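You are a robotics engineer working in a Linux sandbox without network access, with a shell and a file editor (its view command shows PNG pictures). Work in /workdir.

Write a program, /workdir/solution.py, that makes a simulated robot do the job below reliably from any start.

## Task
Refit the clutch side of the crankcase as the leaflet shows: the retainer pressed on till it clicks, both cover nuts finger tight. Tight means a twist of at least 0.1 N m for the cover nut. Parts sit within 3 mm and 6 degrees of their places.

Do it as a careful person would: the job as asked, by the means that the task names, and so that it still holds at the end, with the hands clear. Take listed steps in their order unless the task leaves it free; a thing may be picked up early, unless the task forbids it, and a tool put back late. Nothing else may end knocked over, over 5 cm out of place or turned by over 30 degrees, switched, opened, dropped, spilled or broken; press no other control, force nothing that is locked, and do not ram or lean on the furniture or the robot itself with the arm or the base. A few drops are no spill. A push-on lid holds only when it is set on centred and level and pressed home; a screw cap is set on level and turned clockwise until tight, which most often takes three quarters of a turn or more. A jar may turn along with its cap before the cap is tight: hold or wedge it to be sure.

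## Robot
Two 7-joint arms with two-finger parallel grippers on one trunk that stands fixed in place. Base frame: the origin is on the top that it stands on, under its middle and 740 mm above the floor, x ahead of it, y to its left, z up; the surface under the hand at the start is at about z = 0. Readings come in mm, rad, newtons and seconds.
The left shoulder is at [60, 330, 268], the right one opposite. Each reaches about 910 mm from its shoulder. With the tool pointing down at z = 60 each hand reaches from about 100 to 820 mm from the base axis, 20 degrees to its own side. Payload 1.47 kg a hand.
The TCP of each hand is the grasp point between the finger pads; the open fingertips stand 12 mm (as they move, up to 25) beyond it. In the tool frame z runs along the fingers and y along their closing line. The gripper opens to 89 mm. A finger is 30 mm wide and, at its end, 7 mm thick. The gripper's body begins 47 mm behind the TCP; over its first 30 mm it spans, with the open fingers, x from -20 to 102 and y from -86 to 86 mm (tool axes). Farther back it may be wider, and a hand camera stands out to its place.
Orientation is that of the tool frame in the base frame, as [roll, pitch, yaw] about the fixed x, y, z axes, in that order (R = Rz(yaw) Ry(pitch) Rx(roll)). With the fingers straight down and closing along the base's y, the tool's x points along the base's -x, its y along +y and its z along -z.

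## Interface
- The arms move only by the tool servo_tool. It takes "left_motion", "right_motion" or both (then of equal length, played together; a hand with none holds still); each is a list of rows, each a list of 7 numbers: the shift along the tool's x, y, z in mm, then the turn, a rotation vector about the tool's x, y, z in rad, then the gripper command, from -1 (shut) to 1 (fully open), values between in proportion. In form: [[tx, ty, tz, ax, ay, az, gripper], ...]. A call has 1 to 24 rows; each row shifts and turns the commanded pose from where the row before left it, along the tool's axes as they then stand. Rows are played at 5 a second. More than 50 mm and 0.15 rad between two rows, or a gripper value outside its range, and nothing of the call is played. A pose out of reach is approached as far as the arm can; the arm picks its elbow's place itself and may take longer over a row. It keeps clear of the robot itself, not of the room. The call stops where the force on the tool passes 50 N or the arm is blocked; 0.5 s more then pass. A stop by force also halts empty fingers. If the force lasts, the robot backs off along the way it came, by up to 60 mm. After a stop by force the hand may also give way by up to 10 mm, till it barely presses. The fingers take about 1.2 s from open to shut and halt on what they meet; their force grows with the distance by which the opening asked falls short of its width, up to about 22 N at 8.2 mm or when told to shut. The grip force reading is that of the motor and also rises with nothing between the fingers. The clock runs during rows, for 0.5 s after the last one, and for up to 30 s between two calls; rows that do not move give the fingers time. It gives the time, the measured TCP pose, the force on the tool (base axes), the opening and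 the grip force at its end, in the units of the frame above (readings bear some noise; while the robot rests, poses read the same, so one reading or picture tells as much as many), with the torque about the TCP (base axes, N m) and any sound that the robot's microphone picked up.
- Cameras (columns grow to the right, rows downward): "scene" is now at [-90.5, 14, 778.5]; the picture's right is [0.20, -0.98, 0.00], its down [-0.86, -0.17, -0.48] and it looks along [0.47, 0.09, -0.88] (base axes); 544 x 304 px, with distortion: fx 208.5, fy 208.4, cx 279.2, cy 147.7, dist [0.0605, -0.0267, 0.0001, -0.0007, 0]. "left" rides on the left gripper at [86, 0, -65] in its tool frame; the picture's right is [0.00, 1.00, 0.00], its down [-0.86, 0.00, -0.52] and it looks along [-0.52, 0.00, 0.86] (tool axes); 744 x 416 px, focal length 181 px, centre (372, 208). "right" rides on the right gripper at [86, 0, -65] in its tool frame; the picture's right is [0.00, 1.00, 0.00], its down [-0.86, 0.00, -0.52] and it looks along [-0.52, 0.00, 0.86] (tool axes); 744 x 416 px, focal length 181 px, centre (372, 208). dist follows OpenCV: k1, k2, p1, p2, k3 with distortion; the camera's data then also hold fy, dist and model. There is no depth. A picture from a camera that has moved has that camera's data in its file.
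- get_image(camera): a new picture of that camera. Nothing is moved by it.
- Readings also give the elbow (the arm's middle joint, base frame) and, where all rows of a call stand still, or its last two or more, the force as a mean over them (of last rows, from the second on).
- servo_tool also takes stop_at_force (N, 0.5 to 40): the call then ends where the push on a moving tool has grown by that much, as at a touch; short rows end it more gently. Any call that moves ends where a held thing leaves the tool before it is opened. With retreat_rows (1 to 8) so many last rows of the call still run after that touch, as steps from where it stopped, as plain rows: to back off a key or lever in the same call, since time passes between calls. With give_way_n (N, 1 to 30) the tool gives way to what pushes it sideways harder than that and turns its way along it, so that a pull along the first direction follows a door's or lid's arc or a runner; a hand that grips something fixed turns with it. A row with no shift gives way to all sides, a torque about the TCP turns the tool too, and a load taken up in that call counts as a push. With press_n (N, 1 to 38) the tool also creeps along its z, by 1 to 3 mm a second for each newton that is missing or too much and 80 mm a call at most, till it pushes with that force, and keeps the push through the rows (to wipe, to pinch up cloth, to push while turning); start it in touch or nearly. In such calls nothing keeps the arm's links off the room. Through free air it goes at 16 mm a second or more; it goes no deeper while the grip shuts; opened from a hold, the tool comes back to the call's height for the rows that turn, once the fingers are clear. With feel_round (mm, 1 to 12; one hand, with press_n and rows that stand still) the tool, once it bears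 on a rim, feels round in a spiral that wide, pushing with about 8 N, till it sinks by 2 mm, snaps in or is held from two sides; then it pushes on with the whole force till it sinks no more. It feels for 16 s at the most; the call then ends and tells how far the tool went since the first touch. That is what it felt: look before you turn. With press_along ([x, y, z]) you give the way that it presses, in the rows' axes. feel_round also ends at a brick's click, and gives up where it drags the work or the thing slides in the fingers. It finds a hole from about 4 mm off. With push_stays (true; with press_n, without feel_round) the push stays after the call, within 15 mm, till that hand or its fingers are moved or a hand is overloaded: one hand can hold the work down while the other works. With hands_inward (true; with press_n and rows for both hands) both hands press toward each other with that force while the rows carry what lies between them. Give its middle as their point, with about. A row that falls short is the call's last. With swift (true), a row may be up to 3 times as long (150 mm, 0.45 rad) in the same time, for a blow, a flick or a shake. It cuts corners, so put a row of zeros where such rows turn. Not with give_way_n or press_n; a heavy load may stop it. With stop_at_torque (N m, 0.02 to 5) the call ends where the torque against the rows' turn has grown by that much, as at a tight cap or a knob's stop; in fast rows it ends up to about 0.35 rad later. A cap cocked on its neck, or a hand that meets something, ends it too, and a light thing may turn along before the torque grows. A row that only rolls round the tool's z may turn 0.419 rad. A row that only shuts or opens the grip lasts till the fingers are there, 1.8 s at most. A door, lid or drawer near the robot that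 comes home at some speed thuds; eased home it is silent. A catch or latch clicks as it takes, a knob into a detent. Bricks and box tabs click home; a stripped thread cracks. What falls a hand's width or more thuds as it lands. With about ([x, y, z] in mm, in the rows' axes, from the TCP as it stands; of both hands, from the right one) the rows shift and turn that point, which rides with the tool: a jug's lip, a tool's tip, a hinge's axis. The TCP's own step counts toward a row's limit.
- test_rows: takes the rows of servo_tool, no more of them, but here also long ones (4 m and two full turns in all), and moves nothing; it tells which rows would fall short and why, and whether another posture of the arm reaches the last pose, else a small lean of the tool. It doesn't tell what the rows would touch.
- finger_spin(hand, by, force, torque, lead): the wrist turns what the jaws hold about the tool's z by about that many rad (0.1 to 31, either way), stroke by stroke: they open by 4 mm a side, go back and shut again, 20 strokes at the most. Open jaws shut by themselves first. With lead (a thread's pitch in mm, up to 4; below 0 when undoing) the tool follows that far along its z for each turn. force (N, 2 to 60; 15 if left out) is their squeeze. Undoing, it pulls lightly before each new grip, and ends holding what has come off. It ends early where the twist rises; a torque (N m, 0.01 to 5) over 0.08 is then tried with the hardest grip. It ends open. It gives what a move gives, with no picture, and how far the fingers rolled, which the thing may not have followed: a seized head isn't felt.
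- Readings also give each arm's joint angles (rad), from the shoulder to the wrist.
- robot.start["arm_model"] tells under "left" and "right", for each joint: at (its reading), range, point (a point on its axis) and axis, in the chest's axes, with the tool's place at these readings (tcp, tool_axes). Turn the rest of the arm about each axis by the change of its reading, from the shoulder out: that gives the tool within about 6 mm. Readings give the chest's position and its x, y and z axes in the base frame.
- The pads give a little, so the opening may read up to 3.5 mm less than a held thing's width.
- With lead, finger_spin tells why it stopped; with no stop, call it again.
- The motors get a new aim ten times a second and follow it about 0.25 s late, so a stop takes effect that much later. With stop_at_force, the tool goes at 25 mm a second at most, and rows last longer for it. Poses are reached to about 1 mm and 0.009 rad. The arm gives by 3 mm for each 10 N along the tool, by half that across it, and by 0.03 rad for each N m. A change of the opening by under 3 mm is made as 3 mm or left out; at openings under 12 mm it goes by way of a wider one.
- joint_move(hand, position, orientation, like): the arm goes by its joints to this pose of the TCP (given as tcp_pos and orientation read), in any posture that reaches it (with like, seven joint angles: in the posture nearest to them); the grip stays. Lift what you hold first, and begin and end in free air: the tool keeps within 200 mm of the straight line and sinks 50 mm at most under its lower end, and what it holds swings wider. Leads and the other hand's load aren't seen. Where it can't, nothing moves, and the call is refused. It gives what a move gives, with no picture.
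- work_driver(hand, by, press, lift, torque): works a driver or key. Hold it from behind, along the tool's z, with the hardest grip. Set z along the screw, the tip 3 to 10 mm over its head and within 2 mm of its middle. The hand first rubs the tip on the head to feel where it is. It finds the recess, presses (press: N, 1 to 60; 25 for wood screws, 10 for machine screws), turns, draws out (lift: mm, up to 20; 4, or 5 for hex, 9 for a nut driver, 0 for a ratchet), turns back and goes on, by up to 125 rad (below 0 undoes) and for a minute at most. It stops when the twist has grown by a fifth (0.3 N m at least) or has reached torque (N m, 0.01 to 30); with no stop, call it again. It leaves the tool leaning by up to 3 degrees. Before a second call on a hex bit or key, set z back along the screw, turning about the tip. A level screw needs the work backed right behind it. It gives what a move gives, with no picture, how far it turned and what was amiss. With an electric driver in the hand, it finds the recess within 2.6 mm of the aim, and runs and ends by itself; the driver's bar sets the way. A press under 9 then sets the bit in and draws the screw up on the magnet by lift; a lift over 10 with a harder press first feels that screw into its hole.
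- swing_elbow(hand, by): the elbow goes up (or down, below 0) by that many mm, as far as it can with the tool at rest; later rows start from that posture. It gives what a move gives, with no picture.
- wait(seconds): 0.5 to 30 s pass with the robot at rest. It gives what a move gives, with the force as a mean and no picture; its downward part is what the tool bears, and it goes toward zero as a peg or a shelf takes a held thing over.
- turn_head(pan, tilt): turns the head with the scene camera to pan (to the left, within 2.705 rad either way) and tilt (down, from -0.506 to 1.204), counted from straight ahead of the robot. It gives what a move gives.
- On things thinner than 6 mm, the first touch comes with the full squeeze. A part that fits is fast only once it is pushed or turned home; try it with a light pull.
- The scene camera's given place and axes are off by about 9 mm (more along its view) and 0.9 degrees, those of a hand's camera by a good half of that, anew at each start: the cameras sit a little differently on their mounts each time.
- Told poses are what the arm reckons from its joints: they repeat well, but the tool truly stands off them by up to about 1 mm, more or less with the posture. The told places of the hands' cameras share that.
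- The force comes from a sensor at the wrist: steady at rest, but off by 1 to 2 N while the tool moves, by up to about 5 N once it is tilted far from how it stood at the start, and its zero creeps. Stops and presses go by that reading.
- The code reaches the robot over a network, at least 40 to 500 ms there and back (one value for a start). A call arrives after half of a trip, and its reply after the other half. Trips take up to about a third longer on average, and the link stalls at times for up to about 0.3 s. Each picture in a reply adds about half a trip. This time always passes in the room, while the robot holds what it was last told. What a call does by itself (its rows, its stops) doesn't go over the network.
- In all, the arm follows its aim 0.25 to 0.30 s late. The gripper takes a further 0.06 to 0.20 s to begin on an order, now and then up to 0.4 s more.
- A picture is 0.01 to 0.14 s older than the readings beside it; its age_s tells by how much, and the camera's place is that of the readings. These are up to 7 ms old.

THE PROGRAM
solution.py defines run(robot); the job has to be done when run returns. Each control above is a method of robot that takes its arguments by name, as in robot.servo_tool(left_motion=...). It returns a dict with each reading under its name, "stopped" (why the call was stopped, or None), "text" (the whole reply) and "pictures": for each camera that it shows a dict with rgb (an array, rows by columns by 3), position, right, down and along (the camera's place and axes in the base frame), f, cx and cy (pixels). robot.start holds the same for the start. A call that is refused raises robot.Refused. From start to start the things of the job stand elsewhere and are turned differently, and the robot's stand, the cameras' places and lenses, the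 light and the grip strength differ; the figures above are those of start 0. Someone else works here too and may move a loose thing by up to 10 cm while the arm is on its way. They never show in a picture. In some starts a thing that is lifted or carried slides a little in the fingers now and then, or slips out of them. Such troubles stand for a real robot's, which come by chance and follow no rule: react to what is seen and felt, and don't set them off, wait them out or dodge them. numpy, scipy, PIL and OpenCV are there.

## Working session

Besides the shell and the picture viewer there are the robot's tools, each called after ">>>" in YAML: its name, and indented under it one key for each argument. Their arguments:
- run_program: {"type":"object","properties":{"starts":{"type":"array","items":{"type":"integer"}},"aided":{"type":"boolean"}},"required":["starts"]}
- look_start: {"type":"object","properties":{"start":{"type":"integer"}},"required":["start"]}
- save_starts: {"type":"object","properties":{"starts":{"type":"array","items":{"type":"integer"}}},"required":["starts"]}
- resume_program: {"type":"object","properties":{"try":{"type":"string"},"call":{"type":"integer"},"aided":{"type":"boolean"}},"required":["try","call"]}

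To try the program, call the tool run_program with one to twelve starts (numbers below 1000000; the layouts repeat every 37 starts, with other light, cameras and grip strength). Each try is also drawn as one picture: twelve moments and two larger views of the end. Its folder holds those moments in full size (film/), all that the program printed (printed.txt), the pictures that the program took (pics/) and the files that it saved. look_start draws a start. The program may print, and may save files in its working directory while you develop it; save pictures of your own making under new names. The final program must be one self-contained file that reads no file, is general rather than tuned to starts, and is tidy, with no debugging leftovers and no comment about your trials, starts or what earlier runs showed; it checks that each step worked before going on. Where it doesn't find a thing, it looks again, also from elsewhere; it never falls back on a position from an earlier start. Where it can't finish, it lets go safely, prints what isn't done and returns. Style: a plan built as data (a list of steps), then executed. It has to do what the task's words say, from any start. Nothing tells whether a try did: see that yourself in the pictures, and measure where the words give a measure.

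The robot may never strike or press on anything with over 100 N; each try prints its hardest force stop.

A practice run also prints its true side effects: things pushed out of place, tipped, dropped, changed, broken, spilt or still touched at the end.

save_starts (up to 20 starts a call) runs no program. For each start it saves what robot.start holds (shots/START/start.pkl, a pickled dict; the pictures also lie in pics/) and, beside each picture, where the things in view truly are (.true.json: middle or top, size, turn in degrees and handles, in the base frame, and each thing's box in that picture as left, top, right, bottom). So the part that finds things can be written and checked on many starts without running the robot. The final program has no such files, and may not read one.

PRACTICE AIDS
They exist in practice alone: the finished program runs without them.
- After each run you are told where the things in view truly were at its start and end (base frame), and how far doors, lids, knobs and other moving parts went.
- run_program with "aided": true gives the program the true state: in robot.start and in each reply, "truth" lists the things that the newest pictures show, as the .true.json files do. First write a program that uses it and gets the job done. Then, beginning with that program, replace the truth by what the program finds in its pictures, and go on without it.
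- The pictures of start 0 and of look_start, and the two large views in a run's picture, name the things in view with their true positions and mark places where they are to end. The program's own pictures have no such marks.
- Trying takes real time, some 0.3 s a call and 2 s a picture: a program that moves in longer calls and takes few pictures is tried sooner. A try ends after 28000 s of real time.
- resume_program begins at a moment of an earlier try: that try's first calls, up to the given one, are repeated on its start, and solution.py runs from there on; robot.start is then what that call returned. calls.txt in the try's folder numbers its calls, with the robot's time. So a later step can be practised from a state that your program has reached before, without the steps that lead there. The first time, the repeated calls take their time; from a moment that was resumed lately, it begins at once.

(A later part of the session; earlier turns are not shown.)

```bash
cd /workdir/dev; ls; wc -l p*.py; cat build.py; cat ed.py; cat sm.sh
```

```text
__pycache__
ba0.py
base.py
build.py
data.py
dimfit.py
dv.py
e1.py
e2.py
e3.py
e4.py
e5.py
e6.py
ed.py
ex.py
fitcase.py
fitparts.py
fix1.py
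fix10.py
fix11.py
fix2.py
fix3.py
fix4.py
fix5.py
fix6.py
fix7.py
fix8.py
fix9.py
fx.py
lg.py
mont.py
off.py
p10_job.py
p1_geom.py
p2_shapes.py
p3_vision.py
p4_hand.py
p5_room.py
p6_look.py
p7_find.py
p8_bench.py
p9_grip.py
pb.py
probe.py
probe2.py
sm.sh
t1.py
t_arm.py
t_cache.py
t_case.py
t_close.py
t_comb.py
t_common.py
t_dims.py
t_elbow.py
t_false.py
t_g.py
t_g2.py
t_h.py
t_h2.py
t_h3.py
t_h4.py
t_h5.py
t_hover.py
t_hv.py
t_hv2.py
t_layout.py
t_ly.py
t_map.py
t_merit.py
t_one.py
t_pad.py
t_pdims.py
t_plan.py
t_r.py
t_reg.py
t_spr.py
t_spr2.py
t_start.py
t_survey.py
t_v.py
t_w.py
t_w2.py
t_w3.py
t_w4.py
util.py
v0.py
vw.py
   487 p10_job.py
   172 p1_geom.py
   112 p2_shapes.py
   293 p3_vision.py
   217 p4_hand.py
   142 p5_room.py
    48 p6_look.py
   235 p7_find.py
   228 p8_bench.py
   123 p9_grip.py
    15 pb.py
     4 probe.py
    15 probe2.py
  2091 total
"""python build.py [final] [drop=name,name]: concatenates the parts into ../solution.py"""
import sys,re,glob
final='final' in sys.argv
files=sorted(glob.glob('/workdir/dev/p[0-9]*_*.py'),key=lambda f:int(re.search(r'/p(\d+)_',f).group(1)))
parts=[]
for f in files:
    s=open(f).read()
    if '#---\n' in s: s=s.split('#---\n',1)[1]
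    parts.append(s.strip('\n')+'\n')
s='\n\n'.join(parts)
if final:
    s=''.join(l for l in s.splitlines(True) if '#dbg' not in l)
    assert 'log(' not in re.sub(r'np\.log\(','',s)
else:
    s+='''

import pickle
np.set_printoptions(precision=2,suppress=True,linewidth=200)
cv2.setNumThreads(1)
TAG=['']
def log(*a):
    if a[0]=='STEP': TAG[0]=a[1]
    print(*a,file=_dbg,flush=True)
_dbg=open('debug.txt','w');_print=print
def print(*a,**k):
    _print(*a,**k)
    if 'file' not in k: _print('!!',*a,file=_dbg,flush=True)
_f=open('log.stream','wb');_look=Hand.look
def _logged(h):
    s=_look(h)
    pickle.dump(dict(tag=TAG[0],hand=h.name,told=s.told,rgb=s.rgb.astype(np.uint8),eye=h.eye.copy(),opening=h.opening,time=h.reply['time'],held=h.load and h.load.held,grey=h.grey),_f);_f.flush()
    return s
Hand.look=_logged
_locate=Bench.locate
def _capped(b,step):
    if b.hand.reply['time']>2300: raise Lost('PRACTICE TIME CAP')
    return _locate(b,step)
Bench.locate=_capped
'''
    for a in sys.argv:
        if a.startswith('drop='):
            s+='''
# practice only: lets a part go on its way to the seat, once, to exercise the recovery
DROP=%r;_rng=np.random.default_rng();_done=set();_line_up=Fitter.line_up
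def _dropping(f,step):
    if step in _done or not any(d in step.part.name for d in DROP): return _line_up(f,step)
    _done.add(step);hand=f.hand;travel=f.room.travel
    def cut(hand,end,opening=None,rest=1):
        route=f.room.route(hand,end);n=len(route)
        k=int(_rng.integers(max(n-6,1),n+1) if _rng.random()<0.5 else _rng.integers(1,n+1))
        rows=hand.rows(route[:k]+route[k-1:k]*2)
        for r in rows[-4:]: r[6]=min(2*(hand.opening+9)/89-1,1)
        for i in range(0,len(rows),24): hand.note(hand.robot.servo_tool(**{hand.name+'_motion':rows[i:i+24]}))
        log('  DROP',k,n,f.bench.say(hand.pose@hand.load.held),round(hand.reply['time']))
        load,hand.load=hand.load,None;hand.rise(25);hand.set_opening(0);hand.load=load
        raise Mishap('TEST DROP')
    f.room.travel=cut
    try: return _line_up(f,step)
    finally: f.room.travel=travel
Fitter.line_up=_dropping
'''%(a[5:].split(','),)
out=[a for a in sys.argv[1:] if a.endswith('.py')]
open(out[0] if out else '/workdir/solution.py','w').write(s)
compile(s,'solution.py','exec');print(len(s.splitlines()),'lines')
def sub(f,a,b):
    import glob
    f=glob.glob('/workdir/dev/p%s_*.py'%f)[0]
    s=open(f).read();assert s.count(a)==1,(f,a,s.count(a));open(f,'w').write(s.replace(a,b))
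def between(f,a,b,new):
    import glob
    f=glob.glob('/workdir/dev/p%s_*.py'%f)[0]
    s=open(f).read();assert s.count(a)==1,(f,a,s.count(a));i=s.index(a);j=s.index(b,i+1) if b else len(s);open(f,'w').write(s[:i]+new+s[j:])
#!/bin/bash
# short summary of a batch: sm.sh 020
cd /workdir/runs; for d in $1_*; do s=${d#*start}; echo "== $d L$((s%37)) $(grep END $d/debug.txt) :: $(grep '^!!' $d/debug.txt | cut -c4-110 | tr '\n' '|')"; done
```

```bash
cd /workdir/dev; cat p10_job.py
```

```text
from p9_grip import *
#---
# ---------------------------------------------------------------- the job

@dataclass(eq=False)
class Step:
    name: str
    part: Part
    seat: tuple                              # where the part's foot belongs, on the crankcase
    entry: float                             # the foot's height where it meets the shaft or stud
    finish: str                              # "slide", "click" or "screw"
    feeler: tuple                            # where (x), how far open and how high the fingers feel it
    engaged: float = 0.0                     # a height of the foot below which nothing can catch it
    drop: float = 0.0                        # how far above its seat it may be let go
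    keyed: bool = False                      # whether it has to be turned like the part before it


PLAN = [
    Step("needle bearing on the shaft", BEARING, (0, 0, 66.3), 84.5, "slide", (0, 13, 81), 76),
    Step("clutch drum on the bearing", DRUM, (0, 0, 55), 71, "slide", (0, 32, 69), 65),
    Step("rim sprocket on the splines", SPROCKET, (0, 0, 69), 84.5, "slide", (0, 29, 78), 76.5, keyed=True),
    Step("retainer pressed on", RETAINER, (0, 0, 81), 84.5, "click", (0, 0, 91)),
    Step("side plate on the studs", PLATE, (90, 0, 70), 103, "slide", (90, 33, 72), 87, drop=9),
    Step("cover on the studs", COVER, (0, 0, 72), 103, "slide", (90, 24, 95), 84),
    Step("first cover nut tight", NUT, (STUDS[0], 0, 95), 103, "screw", (STUDS[0], 9, 107)),
    Step("second cover nut tight", NUT, (STUDS[1], 0, 95), 103, "screw", (STUDS[1], 9, 107)),
]
MOST_TRIES = 8
THREAD_PITCH = 1.25
TWISTS = (0.15,) * 4 + (0.125,) * 4          # N m; the lesser is for a grip that slips at the greater


def step_before(step):
    return PLAN[PLAN.index(step) - 1] if step is not PLAN[0] else None


class Fitter:
    def __init__(self, robot, bench):
        self.robot, self.bench, self.room = robot, bench, bench.room
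        self.fitted = {}                     # by step: the pose of its part
        self.tries = dict.fromkeys(PLAN, 0)
        self.failed = []                     # tool poses at which a grip came to nothing
        self.shoved = []                     # a step for each time that its part was shoved
        self.doubted = None                  # a step whose part may have been disturbed since
        self.rejected = None                 # a step whose part has failed its check
        self.stuck = None                    # a step whose part has withstood a pull

    @property
    def hand(self):
        return self.bench.hand

    # ------------------------------------------------------------ picking up and setting down

    def seats(self, step):
        """All poses at which the step's part is at home."""
        case, period = self.bench.case, step.part.period
        if step.part is NUT or not period:
            period = np.pi / 12
        turn = heading(self.fitted[step_before(step)][:, 0]) - heading(case[:, 0]) if step.keyed else 0
        return np.array([case @ frame(step.seat, UP * (turn + yaw)) for yaw in np.arange(0, 6.28, period)])

    def seat_efforts(self, step, grips):
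        """For each grip and each seat, how hard it is to set the part there."""
        tools = (self.seats(step)[None] @ grips[:, None]).reshape(-1, 4, 4)
        efforts = self.room.without(step).effort(self.hand, tools, [step.part.width + 9], -step.drop - 1)
        return efforts.reshape(len(grips), -1)

    def can_reach(self, tool, above, opening=None, then=()):
        route = self.room.route(self.hand, shifted(tool, above * UP), opening)
        return route is not None and self.hand.can_follow(route, tool, *then)

    def grips(self, step, pose, direct):
        """The grips that keep clear of everything, the best first."""
        hand, room, part = self.hand, self.room.without(step), step.part
        grips, widths, spares, costs = grips_on(part, pose)
        tools = pose @ grips
        direct = direct & (widths == part.width) & (part.oblong or (tilt_of(pose) < LEVEL) & (grips[:, 2, 2] < -0.999))
        costs += hand.strain(tools)
        for failed in self.failed:
            costs += 1.5 * (norm(tools[:, :3, 3] - failed[:3, 3]) < 25) * (tools[:, :3, 1] @ failed[:3, 1]) ** 8
        order = np.argsort(costs + DETOUR * ~direct)[:np.isfinite(costs).sum()]
        least = -3 if self.lies_flat(part, pose) else 1.2
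        for first in range(0, len(order), 1200):
            batch = order[first:first + 1200]
            efforts = np.full((len(batch), 2), np.inf)
            for width in np.unique(widths[batch]):
                same = widths[batch] == width
                for narrow in (0, 1):
                    openings = width + 2, width + JAW_PLAY / (1 + narrow)
                    efforts[same, narrow] = room.effort(hand, tools[batch[same]], openings, least) + narrow
            total, later = costs[batch] + efforts.min(1), np.full(len(batch), np.inf)
            hopeful = [k for k in np.argsort(total) if direct[batch[k]] and np.isfinite(total[k])][:300]
            if hopeful:
                later[hopeful] = self.seat_efforts(step, grips[batch[hopeful]]).min(1)
            total += np.where(np.isfinite(later), later, DETOUR + later.min(initial=DETOUR))
            for k in unlike(tools[batch], total, 10):
                best = batch[k]
                opening = widths[best] + JAW_PLAY / (1 + efforts[k].argmin())
                log("  grip?", "cost %.2f" % total[k], "lean %.2f" % Load(part, inverse(grips[best]), 0).lean(), "tool", self.bench.say(tools[best]), "held", inverse(grips[best])[:3, 3], "open", opening, "later %.1f" % later[k])  #dbg
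                yield Grip(inverse(grips[best]), widths[best], opening, spares[best], later[k] < np.inf)

    def choose_grip(self, step, pose, direct):
        """The best grip that the arm can get to, if there is any."""
        grips = self.grips(step, pose, direct)
        return next((grip for grip in grips if self.can_reach(pose @ inverse(grip.held), 35, grip.opening)), None)

    def fetch(self, step, pose):
        """Has the other hand bring a part into the open, if it can get at it."""
        bench = self.bench
        if norm((pose[:3, 3] - bench.helper.shoulder)[:2]) > 760:
            return False
        bench.work_with(bench.helper, pose[:3, 3])
        if grip := self.choose_grip(step, pose, False):
            self.take_hold(step, pose, [], grip)
            self.lift_off(step)
            self.set_down(step)
        moved = grip is not None or self.shove(step, pose)
        bench.work_with(bench.worker)
        return moved

    def shove(self, step, pose):
        """Slides a cornered part with the shut fingertips to where there is room to grip it."""
        hand, room, part = self.hand, self.room.without(step), step.part
        push_first = (tilt_of(pose) > LEVEL) != self.shoved.count(step) % 2
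        shifts = shoves_for(part, pose, room, self.bench.worker.shoulder)
        for strokes, shift in product((pushes, drags) if push_first else (drags, pushes), shifts):
            stages, costs = strokes(part, pose, shift, room)
            costs = costs.copy()
            for stage in stages:
                open_yet = np.isfinite(costs)
                costs[open_yet] += room.effort(hand, stage[open_yet], [0], 0) * 3 / len(stages)
            middle = carry(pose, part.middle) + shift
            end = part.resting(np.r_[middle[:2], room.height(middle)], UP * heading(pose[:, 0]))
            log("  shove?", strokes.__name__, shift @ self.bench.case[:3, :3], np.isfinite(costs).sum())  #dbg
            if not np.isfinite(costs).any() or not next(self.grips(step, end, False), None):
                continue
            for k in unlike(stages[0], costs, 6):
                if self.can_reach(stages[0][k], 30, 0, then=[stages[-1][k]]):
                    log("  shove", strokes.__name__, self.bench.say(stages[0][k]), shift @ self.bench.case[:3, :3])  #dbg
                    self.room.travel(hand, shifted(stages[0][k], 30 * UP), 0, rest=4)
                    hand.sink(shifted(stages[0][k], -8 * UP), 2.5)
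                    self.press(4, shifted(hand.pose, shift), stop_at_force=15)
                    hand.rise(30, step=8)
                    self.shoved.append(step)
                    self.bench.lay(step, end)
                    return True
        return False

    def lies_flat(self, part, pose):
        """Whether it is the thin plate with no room for the fingertips under its edge."""
        corners = carry(pose, part.corners)
        return part is PLATE and (corners[:, 2] - self.bench.ground.height(corners)).min() < 3

    def seen_again(self, part, pose, shots):
        """The pose of a resting part, corrected by a new picture, and its likeness there.
        The helper, whose camera is not calibrated, goes by what the other camera saw."""
        if self.hand is self.bench.helper:
            return pose, 1.0
        shot = self.hand.look()
        if tilt_of(pose) < LEVEL:
            seen = refine(part.shape, pose, [shot], (2, 2, 0, 0, 0, 0.05 * bool(part.period)))
        else:
            seen = refine(part.shape, pose, shots + [shot], (2, 2, 2, 0.05, 0.05, 0.05))
        log("  again", seen[:3, 3] - pose[:3, 3], round(likeness(part, seen, [shot]), 2))  #dbg
        return seen, likeness(part, seen, [shot])

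    def take_hold(self, step, pose, shots, grip):
        hand, bench, part = self.hand, self.bench, step.part
        self.room.travel(hand, shifted(pose @ inverse(grip.held), 35 * UP), grip.opening, rest=2)
        pose, score = self.seen_again(part, pose, shots)
        if score < 0.3 * SURE:
            raise Mishap("it is no longer where it was")
        tool, flat = pose @ inverse(grip.held), self.lies_flat(part, pose)
        self.failed.append(tool)
        if not (hand.sink(shifted(tool, 22 * UP), 4, 5) and hand.sink(shifted(tool, 8 * UP), 4, 5) and hand.sink(tool)):
            log("  touched", hand.pose[2, 3] - tool[2, 3], hand.force, "spare", grip.spare)  #dbg
            hand.rise(max(tip_reach(grip.width) - tip_reach(grip.opening), 0) + 0.4)
            if hand.pose[2, 3] - tool[2, 3] > grip.spare + 1 + 4 * flat:
                raise Mishap("something is in the fingers' way")
        if flat:
            self.press(3)
            hand.asked = 0
            self.press(3)
        hand.set_opening(0)
        log("  shut", hand.opening, hand.pose[:3, 3] - tool[:3, 3], hand.force)  #dbg
        if not part.width - 3.5 < hand.opening < grip.width + 3.5:
            hand.set_opening(grip.opening)
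            raise Mishap("the fingers missed it")
        self.failed.pop()
        across = hand.pose[:3, 1]
        pose = shifted(pose, across * ((hand.pose @ grip.held - pose)[:3, 3] @ across))
        pose = self.seen_again(part, pose, shots)[0]
        hand.load = Load(part, inverse(hand.pose) @ pose, min(hand.opening, part.width))
        log("  held", hand.load.held[:3, 3])  #dbg
        bench.lay(step, None)

    def lift_off(self, step):
        pose = self.hand.pose @ self.hand.load.held
        if not self.hand.rise(25, step=5, stop_at_force=15):
            self.bench.lay(step, pose)
            self.let_go()
            self.stuck = step
            raise Mishap("it does not come free")

    def set_down(self, step):
        """Sets the held part down level, on a bare spot where it is easy to grip."""
        hand, room, view, load = self.hand, self.room, self.bench.view, self.hand.load
        case = self.bench.case
        bare = ndimage.binary_closing(view.green, np.ones((3, 3))) & (room.height(view.points) == 0)
        clear = ndimage.distance_transform_edt(bare) * CELL
        spots = view.points[::14, ::14][clear[::14, ::14] > 30]
        shoulder = self.bench.worker.shoulder
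        out = (spots - shoulder)[:, :2]
        tools, costs = [], []
        for yaw in np.arange(12) * np.pi / 6:
            tool = pointing_down((0, 0, 0), yaw, load.lean())
            part = load.part.resting(np.zeros(3), (tool @ load.held)[:3, :3])
            tools.append(shifted(np.tile(part @ inverse(load.held), (len(spots), 1, 1)), spots))
            cells = (spots[:, None] + carry(part, load.part.hull) - view.points[0, 0]) @ case[:3, :2] / CELL
            gap = ndimage.map_coordinates(clear, np.moveaxis(cells, -1, 0), order=0).min(1)
            turn = wrap(heading(part[:, 0]) - np.arctan2(out[:, 1], out[:, 0])
                        - heading(case[:, 0]) + heading(case[:3, 3] - shoulder))
            costs.append(np.maximum(45 - gap, 0) / 10 + 9 * (gap < 4) + np.abs(norm(out) - 420) / 200
                         + norm(spots - hand.pose[:3, 3]) / 400 + norm(spots - case[:3, 3]) / 300
                         + load.part.oblong * np.abs(turn))
        tools = np.concatenate(tools)
        costs = np.concatenate(costs) + room.effort(hand, shifted(tools, 20 * UP), [FULL_OPENING], 0)
        for k in unlike(tools, costs, 15):
            if self.can_reach(tools[k], 25):
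                break
        else:
            raise Mishap("there is no place to set it down")
        room.travel(hand, shifted(tools[k], 25 * UP))
        hand.sink(shifted(tools[k], -4 * UP), 2.5)
        log("  set down", self.bench.say(hand.pose @ load.held), hand.reply["stopped"])  #dbg
        self.bench.lay(step, hand.pose @ load.held)
        self.let_go(JAW_PLAY)

    def let_go(self, play=9.0):
        self.hand.load = None
        self.hand.set_opening(self.hand.opening + play)
        self.hand.rise(30, step=8)

    # ------------------------------------------------------------ fitting

    def foot(self):
        return (self.hand.pose @ self.hand.load.held)[2, 3]

    def lower(self, height, aim=None):
        """Lowers the held part, in line with a tool pose, until its foot is this high. Tells whether it touched."""
        aim = self.hand.pose if aim is None else aim
        free = self.hand.sink(shifted(aim, UP * (height - (aim @ self.hand.load.held)[2, 3])))
        log("  lowered", self.bench.say(self.hand.pose @ self.hand.load.held), not free)  #dbg
        return not free

    def press(self, force, end=None, **options):
        """Presses straight down, perhaps on the way to another pose. Tells whether something clicked."""
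        way = [] if end is None else [self.hand.pose] * 2 + straight(self.hand.pose, end, 4)
        self.hand.play(way, rest=3, press_n=force, press_along=[float(x) for x in -self.hand.pose[2, :3]], **options)
        log("  press", force, options, self.bench.say(self.hand.pose @ (self.hand.load.held if self.hand.load else np.eye(4))), self.hand.reply["stopped"], [x for x in self.hand.reply["text"].split("\n") if "heard" in x or "went" in x])  #dbg
        return "snap" in self.hand.reply["text"] or "click" in self.hand.reply["text"]

    def line_up(self, step):
        """Brings the held part right over its seat. Gives the tool's pose for the seat."""
        hand, load, part = self.hand, self.hand.load, step.part
        above, grip, seats = step.entry - step.seat[2] + 10, inverse(load.held), self.seats(step)
        for k in unlike(seats, self.seat_efforts(step, grip[None])[0], 8):
            if self.can_reach(seats[k] @ grip, above):
                break
        else:
            raise Mishap("the seat is out of reach with this grip")
        self.room.travel(hand, shifted(seats[k] @ grip, above * UP), rest=2)
        shot = hand.look()
        carried = hand.pose @ load.held
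        spread = (2, 2, 1, 0.02, 0.02, 0.05) if part.oblong else (2, 2, 0, 0, 0, 0.05 * bool(part.period))
        seen = refine(part.shape, carried, [shot], spread)
        case = refine(CASE, self.bench.case, [shot], (1, 1, 0, 0, 0, 0.003))
        log("  hover", "slid", (inverse(hand.pose) @ seen - load.held)[:3, 3], np.degrees(rotvec(seen @ inverse(carried))), round(likeness(part, seen, [shot]), 2), "case", (case - self.bench.case)[:3, 3], round(agreement(CASE, case, [shot])[0], 2), "open", hand.opening)  #dbg
        slid = norm(seen[:3, 3] - carried[:3, 3]) > 2.5 and not part.oblong
        if slid or likeness(part, seen, [shot]) < 0.13 - 0.02 * self.tries[step]:
            raise Mishap("it has shifted in the fingers")
        load.held = inverse(hand.pose) @ seen
        aim = case @ inverse(self.bench.case) @ seats[k] @ inverse(load.held)
        hand.sink(shifted(aim, (above - 7) * UP), 4, 5)
        return aim

    def slide(self, step, aim):
        """Lowers the part over its shaft or studs, and feels for the way in where it catches."""
        self.lower(step.seat[2] - 1, aim)
        for force, width, height in ((8, 3, step.seat[2] + step.drop + 3), (10, 4, step.engaged), (12, 5, step.engaged)):
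            if self.foot() > height:
                self.press(force, feel_round=width)
                self.lower(step.seat[2] - 1)
        if self.foot() > step.engaged:
            raise Mishap("it does not go on")
        self.let_go()

    def click(self, step, aim):
        self.lower(step.seat[2], aim)
        if not (self.press(16) or self.press(18, feel_round=3) or self.press(22, feel_round=4)):
            raise Mishap("no click was heard")
        self.let_go()

    def spin(self, way, **options):
        """Turns the nut in the fingers, clockwise if way is 1. Gives the reason if it ended early."""
        hand = self.hand
        hand.note(self.robot.finger_spin(hand=hand.name, by=31 * way, force=20, lead=THREAD_PITCH * way, **options))
        log("  spin", options, self.bench.say(hand.pose), hand.reply["stopped"], [x for x in hand.reply["text"].split("\n") if "rolled" in x or "heard" in x], hand.opening, hand.joints[6])  #dbg
        return hand.reply["stopped"]

    def screw(self, step, aim):
        """Runs the nut down until it has withstood the twist twice in a row."""
        if self.foot() > step.entry and not self.lower(step.entry - 4.5, aim):
            raise Mishap("it does not meet the stud")
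        self.hand.load, proofs = None, 0
        for twist in TWISTS:
            reason = self.spin(1, torque=TWISTS[-1] if proofs else twist)
            proofs = proofs + 1 if reason and "torque asked for" in reason else 0
            if proofs == 2 or reason and not proofs:
                break
        self.let_go(6)
        if not proofs:
            raise Mishap("it did not come tight")

    def unscrew(self, step):
        hand, load = self.hand, self.hand.load
        self.bench.lay(step, hand.pose @ load.held)
        hand.load = None
        for _ in range(5):
            if self.spin(-1) or hand.opening < NUT.width + 3:
                break
        if abs(hand.opening - NUT.width) > 3:
            self.let_go(6)
            raise Mishap("it does not come off the stud")
        hand.load = load
        self.bench.lay(step, None)

    def check(self, step):
        """Looks at the fitted part and feels how high it stands."""
        hand, bench, part = self.hand, self.bench, step.part
        x, opening, top = step.feeler
        seat = self.seats(step)[0]
        self.fitted.pop(step, None)
        bench.lay(step, seat)
        yaws = heading(bench.case[:, 0]) + np.arange(0, 6.28, np.pi if part.oblong else np.pi / 6)
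        tools = np.array([pointing_down(carry(bench.case, (x, 0, top + tip_reach(opening))), yaw) for yaw in yaws])
        tool = tools[np.argmin(hand.strain(tools) + norm(tools[:, :3, 0] - hand.pose[:3, 0]) / 4)]
        self.room.travel(hand, shifted(tool, UP * (112 - top)), 60, rest=2)
        shot = hand.look()
        pose = refine(part.shape, spun(part, seat, [shot]), [shot], (1, 1, 0, 0, 0, 0.05))
        score = likeness(part, pose, [shot])
        hand.set_opening(opening)
        if hand.sink(shifted(tool, 5 * UP), 4, 5):
            hand.sink(shifted(tool, -4 * UP), 1)
        proud = hand.pose[2, 3] - tool[2, 3]
        log("  check", bench.say(pose), round(score, 2), "proud %.1f" % proud, hand.opening)  #dbg
        hand.rise(115 - top, step=10)
        if score < 0.12 or not -3 < proud < 2 or bench.is_bare_pad(part, pose, [shot]):
            self.rejected = step
            raise Mishap(f"the {part.name} does not sit right")
        self.fitted[step] = frame(seat[:3, 3], pose[:3, :3])
        bench.lay(step, None)
        bench.fix(step, part.shape, self.fitted[step], part.shape)

    def is_home(self, step, pose):
        """Whether a part that was found on the crankcase needs no more than a check."""
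        seats = self.seats(step)
        near = norm(seats[0, :3, 3] - pose[:3, 3]) < 3 and np.abs(seats - pose)[:, :3, :3].max((1, 2)).min() < 0.14
        return near and (step.finish == "slide" or step.finish == "click" and self.stuck is step)

    def pick_up(self, step, trust):
        """Takes a part for the step, setting it down and gripping it anew until it is held squarely.
        With `trust`, a part that is found at home or on its stud stays there. Tells whether it was lifted."""
        for _ in range(6):
            pose, shots = self.bench.locate(step)
            off_seat = norm((pose[:3, 3] - carry(self.bench.case, step.seat))[:2])
            at_seat = pose[2, 3] > 50 and off_seat < 15 + step.part.size[1] / 2
            on_stud = step.finish == "screw" and at_seat and off_seat < 3 and tilt_of(pose) < 0.25
            if tilt_of(pose) < LEVEL or on_stud:
                pose = frame(pose[:3, 3], UP * heading(pose[:, 0]))
            if trust and self.is_home(step, pose):
                return False
            if self.doubted and not at_seat:
                doubted, self.doubted = self.doubted, None
                self.check(doubted)
                continue
            grip = self.choose_grip(step, pose, on_stud or not at_seat)
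            if grip is None or sum(norm(tool[:3, 3] - pose[:3, 3]) < 60 for tool in self.failed) > 2:
                self.failed.clear()
                cramped = norm((pose[:3, 3] - self.hand.shoulder)[:2]) < 160
                means = (self.fetch, self.shove) if cramped else (self.shove, self.fetch)
                if not at_seat and any(move(step, pose) for move in means):
                    continue
            if grip is None:
                raise Mishap("no grip on it is in reach")
            self.take_hold(step, pose, shots, grip)
            if on_stud and trust and grip.direct:
                return False
            if on_stud:
                self.unscrew(step)
            self.lift_off(step)
            if grip.direct:
                return True
            self.set_down(step)
        raise Mishap("it could not be gripped squarely")

    def fit(self, step):
        self.bench.work_with(self.bench.worker)
        if self.hand.wound_up():
            self.regroup()
        lifted = self.pick_up(step, trust=self.rejected is not step)
        if self.hand.load:
            self.rejected = None
            aim = self.line_up(step) if lifted else self.hand.pose
            self.doubted = step_before(step)
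            self.bench.loose[step] = self.seats(step)[0]
            getattr(self, step.finish)(step, aim)
        self.check(step)
        self.doubted = None

    def regroup(self):
        self.room.regroup(self.hand, heading(self.bench.case[:3, 3] - self.hand.shoulder))

    def free_hand(self, step, afresh):
        """After a mishap: sets down what is still held, or notes where it fell, and backs off.
        With `afresh`, the arm goes back to its plainest posture."""
        hand = self.hand
        for ease in (lambda: self.lift_off(step), self.regroup, self.regroup):
            if hand.load and hand.holds() and not self.attempt(step, ease):
                self.attempt(step, lambda: self.set_down(step))
        if hand.load and not hand.holds():
            pose = hand.pose @ hand.load.held
            middle = carry(pose, step.part.middle)
            self.bench.lay(step, step.part.resting(np.r_[middle[:2], self.bench.ground.height(middle)], pose[:3, :3]))
            hand.load = None
        elif hand.load:
            load, hand.load = hand.load, None
            hand.sink(shifted(hand.pose, -hand.pose[2, 3] * UP), 2.5)
            self.bench.lay(step, hand.pose @ load.held)
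            self.let_go()
        hand.rise(30, step=10)
        if afresh:
            self.attempt(step, self.regroup)

    def attempt(self, step, action):
        """Carries out an action for the step. Gives the trouble that ended it, if there was any."""
        try:
            action()
        except (Mishap, self.robot.Refused) as trouble:
            print(f"{step.name}: {trouble}")
            return trouble
        return None


def unlike(poses, costs, most):
    """The indices of the cheapest poses, passing over those that are much like an earlier one."""
    costs = costs.copy()
    for _ in range(most):
        if not np.isfinite(costs).any():
            return
        k = costs.argmin()
        yield k
        gaps = np.abs(poses - poses[k])
        costs[(gaps[:, :3, :3].max((1, 2)) < 0.2) & (gaps[:, :3, 3].max(1) < 80)] = np.inf


def run(robot):
    bench = Bench(robot)
    try:
        bench.get_to_know(robot, PLAN)
    except (Mishap, robot.Refused) as trouble:
        print(f"Nothing is fitted: {trouble}")
        return
    fitter = Fitter(robot, bench)
    tries = fitter.tries
    while waiting := [step for step in PLAN if step not in fitter.fitted]:
        step = waiting[0]
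        if tries[step] >= MOST_TRIES:
            break
        tries[step] += 1
        log("STEP", step.name, round(fitter.hand.reply["time"]))  #dbg
        if trouble := fitter.attempt(step, lambda: fitter.fit(step)):
            fitter.attempt(step, lambda: fitter.free_hand(step, afresh=tries[step] > 1))
            tries[step] += 3 * isinstance(trouble, Lost)
    bench.hand.rise(100)
    log("END", round(fitter.hand.reply["time"]), "mem", __import__("resource").getrusage(0).ru_maxrss // 1024, "cpu", round(__import__("time").process_time()))  #dbg
    print("Not done: " + "; ".join(step.name for step in waiting) if waiting else "All is fitted and checked.")
```

```bash
cd /workdir/dev; cat p9_grip.py p8_bench.py
```

```text
from p8_bench import *
#---
# ---------------------------------------------------------------- how to grip

LEAST_LEAN, MOST_LEAN = -0.6, 1.15           # of the tool, at the bench
LEVEL = 0.05                                 # a part that tilts less than this counts as level
DETOUR = 4.0                                 # the cost of setting a part down to grip it anew
JAW_PLAY = 14.0                              # by which the open fingers are wider than the part


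@dataclass(eq=False)
class Load:
    part: Part
    held: np.ndarray                         # the part's pose in the tool's frame
    width: float

    def lean(self):
        """The tool's lean, within its limits, at which the part is nearest to level."""
        lean = self.part.righting(np.arctan2(self.held[0, 2], -self.held[2, 2]))
        return float(np.clip(lean, LEAST_LEAN, MOST_LEAN))


@dataclass(eq=False)
class Grip:
    held: np.ndarray
    width: float                             # of the part where the fingers meet it
    opening: float                           # of the fingers before they close
    spare: float                             # how much higher the fingers would still hold it
    direct: bool                             # whether the part can go straight to its seat


def bite(part, leans, asides, depths):
    """For each grip: the share of the part's flank between the pads, and whether they reach its skirt."""
    half, foot, top = part.flanks
    radius, rim = part.skirt

    def covered(across, up, margin):
        x = np.outer(np.cos(leans), across) + np.outer(np.sin(leans), up) - asides[:, None]
        z = np.outer(np.sin(leans), across) - np.outer(np.cos(leans), up) - depths[:, None]
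        return (np.abs(x) < 15 + margin) & (z < margin)

    across, up = np.meshgrid(np.linspace(-half, half, 5), (np.arange(10) - 4.5) / 10 * (top - foot))
    chord = np.linspace(-1, 1, 9) * np.sqrt(max(radius ** 2 - part.width ** 2 / 4, 0))
    skirt = covered(chord, np.full(9, rim - (foot + top) / 2), 0.9).any(1) & (radius > 0)
    return covered(across.ravel(), up.ravel(), 0).mean(1), skirt


def grips_on(part, pose):
    """Tool poses in the part's frame that grip its flanks, with their widths, spare depths and costs."""
    half, foot, top = part.flanks
    tilted = tilt_of(pose) > LEVEL
    free = not part.closing or (tilted and part.small)
    ways = heading(pose[2]) * tilted + np.arange(12) * np.pi / 12 if free else part.closing
    turns = [(way + side, lean) for way in ways for side in (np.pi / 2, -np.pi / 2) for lean in np.arange(-18, 24) * 0.15]
    frames = np.array([pointing_down(UP * (foot + top) / 2, *turn) for turn in turns])
    world = pose @ frames
    lean, roll = np.arctan2(world[:, 2, 0], -world[:, 2, 2]), np.abs(world[:, 2, 1])
    usable = np.flatnonzero((lean > LEAST_LEAN - 0.01) & (lean < MOST_LEAN) & (roll < (0.55 if part.oblong else 0.2)))
    k, aside, depth = np.reshape(np.meshgrid(usable, (0, -5, 5, -10, 10), np.arange(-3, 11.0)), (3, -1))
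    k = k.astype(int)
    against = np.array(turns)[k, 1]
    share, skirt = bite(part, against, aside, depth)
    spare = sum(bite(part, against, aside, depth - less)[0] > 0.25 for less in range(1, 8))
    widths = np.where(skirt, 2 * part.skirt[0], part.width)
    righting = part.righting(against)
    costs = (3 * (1 - share) + np.abs(aside) / 8 + 1.2 * np.abs(lean[k]) + 4 * roll[k] + 2 * skirt
             + 8 * np.abs(righting - np.clip(righting, LEAST_LEAN, MOST_LEAN))
             + 0.1 * np.abs(depth - (top - foot) / 2 - 1.5) + 0.8 * np.maximum(5.5 - depth - (top - foot) / 2, 0))
    keep = (share > 0.25) & (widths < 70)
    grips = frames[k][keep]
    tips = np.array([tip_reach(width) for width in widths[keep]])
    grips[:, :3, 3] += grips[:, :3, 0] * aside[keep, None] + grips[:, :3, 2] * (depth[keep] - tips)[:, None]
    return grips, widths[keep], spare[keep], costs[keep]


@lru_cache
def touches():
    """Poses at which the shut fingertips rest on the origin, with their costs."""
    tools, costs = [], []
    for yaw, lean, roll in product(np.arange(36) * np.pi / 18, np.arange(-3, 7) * 0.2, np.arange(-2, 3) * 0.2):
        tool = pointing_down((0, 0, 0), yaw, lean) @ frame(turn=(roll, 0, 0))
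        for x in [-15 * np.sign(lean)] if lean else (0, -11, 11):
            tools.append(shifted(tool, -tool[:3, :3] @ (x, -7 * np.sign(roll and tool[2, 1]), tip_reach(0))))
            costs.append(abs(x) / 15 + abs(lean) + 3 * abs(roll))
    return np.array(tools), np.array(costs)


def shoves_for(part, pose, room, shoulder):
    """Level shifts along which the part can slide, those that end most in the open first."""
    shifts = np.array([(*shift, 0) for length in (25, 45, 80, 120) for shift in polygon(length, 16)])
    way = carry(pose, part.corners) + np.linspace(0.2, 1, 12)[:, None, None, None] * shifts[:, None]
    climb = np.maximum(room.height(way) - way[..., 2] - 2, 0).mean((0, 2))
    ends = carry(pose, part.middle) + shifts[:, None] + ring_of(part.size[1] / 2 + 12, 0)
    walled = np.minimum(room.height(ends, 3), 50).mean(1)
    cramped = np.maximum(170 - norm((ends.mean(1) - shoulder)[:, :2]), 0)
    costs = walled / 10 + norm(shifts) / 100 + 4 * climb + cramped / 15
    return np.array([shifts[k] for k in np.argsort(costs) if climb[k] < 0.7 and cramped[k] < 60][:20])


def drags(part, pose, shift, room):
    """Strokes that take the part along under the fingertips: tool poses by stage, and costs."""
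    middle, heights = carry(pose, part.middle), carry(pose, part.corners)[:, 2]
    tools, costs = touches()
    tools = shifted(tools, np.r_[middle[:2], np.percentile(heights, 50 if part is PLATE else 85)])
    sunk = UP * (room.height(middle + shift) - heights.min())
    return [tools, shifted(tools, shift / 2), shifted(tools, shift + sunk / 2)], costs


def pushes(part, pose, shift, room):
    """Strokes that push the part from behind, with the fingertips on the ground; likewise."""
    middle, corners = carry(pose, part.middle), carry(pose, part.corners)
    way, across = shift / norm(shift), np.cross(UP, shift) / norm(shift)
    tools, costs = (np.concatenate([each] * 3) for each in touches())
    tips, aside = carry_all(tools, finger_points(0)), np.repeat((0, -5, 5), len(tools) // 3)
    low = tips[..., 2] < min(np.ptp(corners[:, 2]), 8)
    lead = np.where(tips[..., 2] < np.ptp(corners[:, 2]), tips @ way, 0).max(1)
    starts = (middle - np.outer(lead + ((middle - corners) @ way).max() + 3, way)
              + np.outer(aside - (tips @ across * low).sum(1) / low.sum(1), across)) * (1, 1, 0)
    spots = starts + np.linspace(0, 1, 6)[:, None, None] * shift
    heights = spots[..., 2] = np.array([1 - room.gap(tips + spot[:, None], 0) for spot in spots])
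    bites = (heights[0] < corners[:, 2].max() - min(4, part.size[2] / 4)) & (heights[0] > corners[:, 2].min() - 8)
    smooth = (np.diff(heights, axis=0) < 0.5).all(0)
    return [shifted(tools, spot) for spot in spots], np.where(bites & smooth, costs + lead / 15 + np.abs(aside) / 5, np.inf)
from p7_find import *
#---
# ---------------------------------------------------------------- the work place

POLE = Shape(1).rod(32, 0, 900, flanks=False).rod(55, 0, 60, flanks=False)
ARM_FOOT = Shape(1).rod(68, 0, 30, flanks=False).rod(60, 30, 190, flanks=False)
IDLE_ARM = Shape(1).rod(68, 0, 30, flanks=False).rod(60, 30, 900, flanks=False)
WALL = Shape(1).block(rectangle(-1500, 1500, -15, 300), 0, 2000)
SURVEY = (-350, -240, -120, 10, 140, 270, 400)       # along the crankcase's x
SURE = 0.34                                          # the likeness of a part that is really there


class Bench:
    """What is known of the work place, and the looking that keeps it up to date."""

    def __init__(self, robot):
        self.screens = {}
        self.hands = [Hand(robot, name, self.screens) for name in SIDES]
        self.worker = self.helper = None     # the hand nearer to the crankcase, and the other one
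        self.hand = None                     # the one of the two that is not parked
        self.case = self.green = self.view = None
        self.room = Room()                   # all that the hand has to keep clear of
        self.ground = Room()                 # all that a part can lie on
        self.loose = {}                      # by step: the pose of the part that waits for it
        self.room.put("pole", POLE, np.eye(4))

    def fix(self, name, bulk, pose, screen=None):
        self.room.put(name, bulk, pose)
        self.ground.put(name, bulk, pose)
        if screen:
            self.screens[name] = screen, pose

    def lay(self, step, pose):
        """Notes where the step's part lies loose; None if it is in the hand or lost."""
        self.room.remove(step)
        self.ground.remove(step)
        self.screens.pop(step, None)
        self.loose.pop(step, None)
        if pose is not None:
            self.loose[step] = pose
            self.room.put(step, step.part.shape, pose)

    def find_case(self, robot):
        """Finds the crankcase, and picks the hand that is nearer to it."""
        shots = [Shot(hand, robot.start["pictures"][hand.name], hand.opening) for hand in self.hands]
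        for turn in (1.2, -1.2, 0, None):
            score, self.case = max(map(find_crankcase, shots), key=lambda match: match[0])
            if score > 0.4:
                break
            if turn is None:
                raise Mishap("the crankcase is not in sight")
            for hand in self.hands:
                hand.play(hand.swing(hand.from_arm([380, hand.state()[1], 460, turn, 0, 0])), 2)
            shots = [hand.look() for hand in self.hands]
        self.worker, self.helper = sorted(self.hands, key=lambda hand: norm(hand.shoulder - self.case[:3, 3]))
        self.hand, (_, bearing, _, turn, _, _) = self.worker, self.helper.state()
        self.helper.play(self.helper.swing(self.helper.from_arm([230, bearing, 620, turn, 0, 0]), step=44))
        self.worker.wall = self.helper.wall = find_wall(self.case, shots)
        self.room.put("wall", WALL, self.worker.wall)
        self.room.put("case", crankcase_bulk(), self.case)
        return [shot for shot in shots if shot.hand is self.worker]

    def work_with(self, hand, spot=None):
        """Parks the other arm if that one was at work: stretched upward, with its narrow side to the spot."""
        idle = self.hand
        if idle is not hand:
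            bearing = idle.first_bearing if spot is None else heading(spot - idle.shoulder)
            self.room.travel(idle, idle.from_arm([230, bearing, 620, 0, 0, 0]))
        self.hand = hand
        for each in self.hands:
            self.room.put(each.name, ARM_FOOT if each is hand else IDLE_ARM, frame(each.shoulder * (1, 1, 0)))

    def measure_case(self):
        """Pictures of the crankcase from three sides, which give its pose and the camera's."""
        hand, middle = self.hand, carry(self.case, (50, 0, 0))
        for height, spread in ((230, 1.9), (250, 1.5)):
            shots = []
            for turn in np.array([spread, 0, -spread]) * (np.sign(hand.state()[3]) or 1):
                yaw = heading(middle - hand.shoulder) + turn
                pose = camera_at(middle + (50 * np.cos(yaw), 50 * np.sin(yaw), height), yaw, 0)
                if not shots:
                    self.room.travel(hand, frame((*pose[:2, 3], 350), pose[:3, :3]), rest=0)
                self.room.travel(hand, pose, rest=2)
                shots.append(hand.look())
            case = calibrate(hand, self.case, shots)
            log("cal", [agreement(CASE, case, [shot])[0] for shot in shots])  #dbg
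            if min(agreement(CASE, case, [shot])[0] for shot in shots) > 0.45:
                self.case = case
                return shots
            hand.eye = np.eye(4)
        raise Mishap("the crankcase could not be measured")

    def get_to_know(self, robot, steps):
        """Finds the fixed things, and a likely place for each step's part."""
        first = self.find_case(robot)
        hand, shots = self.hand, self.measure_case()
        hand.grey = grey_tint(self.case, shots)
        self.green = bench_tint(self.case, shots)
        self.fix("case", crankcase_bulk(), self.case, CASE)
        leaflet = find_leaflet(self.case, shots + first)[1]
        self.room.put("leaflet", leaflet_bulk(), leaflet)
        self.screens.update(leaflet=(PAGE_EDGES, leaflet @ ON_STAND), pole=(POLE, np.eye(4)))
        self.screens.update({each.name: (ARM_FOOT, frame(each.shoulder * (1, 1, 0))) for each in self.hands})
        self.work_with(hand)
        for shot in shots:
            shot.screens = list(self.screens.values())
        self.view = self.survey(1, shots)
        for k, outline in enumerate(self.view.boards()):
            self.fix(("board", k), Shape(1).block(outline, 0, 10), np.eye(4))
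        for part in PARTS:
            waiting = [step for step in steps if step.part is part]
            most = 7 if part is NUT else 1 if part.oblong else 3
            for step, pose in zip(waiting, self.sightings(self.view, part, self.room, most)):
                self.lay(step, pose)
                log("seen", step.name, self.say(pose))  #dbg

    def say(self, pose):  #dbg
        pose = inverse(self.case) @ pose  #dbg
        return "%s tilt %.1f yaw %.1f" % (pose[:3, 3].round(1), np.degrees(tilt_of(pose)), np.degrees(heading(pose[:3, 0])))  #dbg
  #dbg
    def survey(self, side, shots=()):
        spots = [carry(self.case, (x, 110 * side * (-1) ** k, 0)) for k, x in enumerate(SURVEY)]
        return self.look_over(spots, 270, shots)

    def look_over(self, spots, height, shots=()):
        shots = list(shots) + [overview(self.hand, self.room, spot, height) for spot in spots]
        return TopView(self.case, self.ground, self.green, [shot for shot in shots if shot])

    def sightings(self, view, part, taken, most):
        spots = [spot for spot in view.spots(part, taken, self.ground) if not self.is_fixture(part, spot[1])]
        return [pose for pose in view.sightings(part, spots[:most], self.ground)
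                if not self.is_fixture(part, carry(pose, part.middle))]

    def leads(self, part, last):
        """Places to look for a part at: where it last was, near there, then anywhere."""
        def sighted(view, most):
            return [carry(pose, part.middle) for pose in self.sightings(view, part, self.bulky(), 2 * most)[:most]]

        def combed(view, around, radius):
            support = Room({name: thing for name, thing in self.room.things.items()
                            if name in self.ground.things or name in self.loose and not name.part.small})
            weak = []
            for score, pose in view.comb(part, around, radius, support) if part is not COVER else ():
                middle = carry(pose, part.middle)
                if score > 0.15: log("  comb", round(score, 2), self.say(pose))  #dbg
                if score < 0.15 or self.is_fixture(part, middle):
                    continue
                if score > min(self.sure_from(part, pose), SURE):
                    yield middle
                else:
                    weak.append((score, middle))
            yield from (middle for _, middle in sorted(weak, key=lambda match: -match[0])[:2])

        most = 4 if part.small else 2
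        if last is not None:
            spot = carry(last, part.middle)
            yield spot
            view = self.look_over(np.c_[polygon(75, 3, spot[:2]), np.zeros(3)], 170 + 0.4 * spot[2])
            yield from sighted(view, most // 2)
            yield from combed(view, spot, 100)
            yield from sighted(view, most)
        yield from sighted(self.view, most)
        self.view = self.survey(-1)
        yield from sighted(self.view, 2 * most)
        view = self.look_over(carry(self.case, np.c_[BASE_PLATE * (0.8, 1.3), np.zeros(4)]), 190)
        yield from combed(view, carry(self.case, (45, 0, 0)), 170)
        self.view = self.survey(1)
        yield from sighted(self.view, 2 * most)

    def is_fixture(self, part, spot):
        """Whether what looks like a small part is a bolt, a fitted nut or a piece of an arm's foot."""
        heads = [pose[:3, 3] for shape, pose in self.ground.things.values() if shape is NUT.shape]
        heads += list(carry(self.case, np.c_[BOLTS, np.zeros(4)]))
        places = [(head, 9) for head in heads] + [(hand.shoulder, 95) for hand in self.hands]
        return part.small and any(norm((spot - place)[:2]) < radius for place, radius in places)

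    def bulky(self):
        """The room without its small loose parts."""
        return self.room.without(*[step for step in self.loose if step.part.small])

    def sure_from(self, part, pose):
        """The likeness that proves a part; less for one on its side on the bare bench, which it mirrors."""
        middle = carry(pose, part.middle)
        lying = part.small and abs(pose[2, 2]) < 0.4 and middle[2] < 11.5 and not self.bulky().height(middle)
        return SURE + 0.1 * part.oblong - 0.11 * lying

    def is_bare_pad(self, part, pose, shots):
        """Whether what looks like the side plate is the pad itself, whose slot the plate would hide."""
        on_pad = part is PLATE and norm(pose[:3, 3] - carry(self.case, (90, 0, 72))) < 28
        return on_pad and agreement(PAD_SLOT, self.case, shots, square_of_shifts(1, 0.5)).max() > 0.35

    def inspect(self, part, spot):
        """The part's pose and the close pictures that show it, or None if it is not at the spot."""
        shots, reach = [], max(9, part.reach / 3)
        while len(shots) < 2 and (shot := close_up(self.hand, self.room, spot, shots, 165 if part is COVER else 115)):
            shots.append(shot)
            score, pose = match_part(part, spot, shots, self.ground, reach)
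            log("  inspect", part.name, round(score, 2), round(likeness(part, pose, [shot]), 2), self.say(pose))  #dbg
            if score < 0.55 * self.sure_from(part, pose) or likeness(part, pose, [shot]) < 0.4 * score:
                return None
        if not shots or score < self.sure_from(part, pose) or self.is_bare_pad(part, pose, shots):
            return None
        spot = carry(pose, part.middle)
        rivals = [other for other in PARTS if other is not part and other.small and part.small]
        if any(match_part(other, spot, shots, self.ground, 4.5)[0] > score for other in rivals):
            log("  rival")  #dbg
            return None
        return None if self.is_fixture(part, spot) else (pose, shots)

    def locate(self, step):
        """The pose of a part for the step, with the close pictures that show it."""
        part, last, empty = step.part, self.loose.get(step), []
        self.lay(step, None)
        for spot in self.leads(part, last):
            if sum(norm(spot - tried) < 8 for tried in empty) > 1:
                continue
            self.lay(step, part.resting(spot - UP * part.middle[2], np.eye(3) if last is None else last[:3, :3]))
            found = self.inspect(part, spot)
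            self.lay(step, None)
            if found:
                for other, pose in list(self.loose.items()):
                    if other.part.small and norm(carry(pose, other.part.middle) - carry(found[0], part.middle)) < 10:
                        self.lay(other, last if other.part is part else None)
                self.lay(step, found[0])
                return found
            empty.append(spot)
        self.lay(step, last)
        raise Lost(f"the {part.name} is nowhere to be seen")
```

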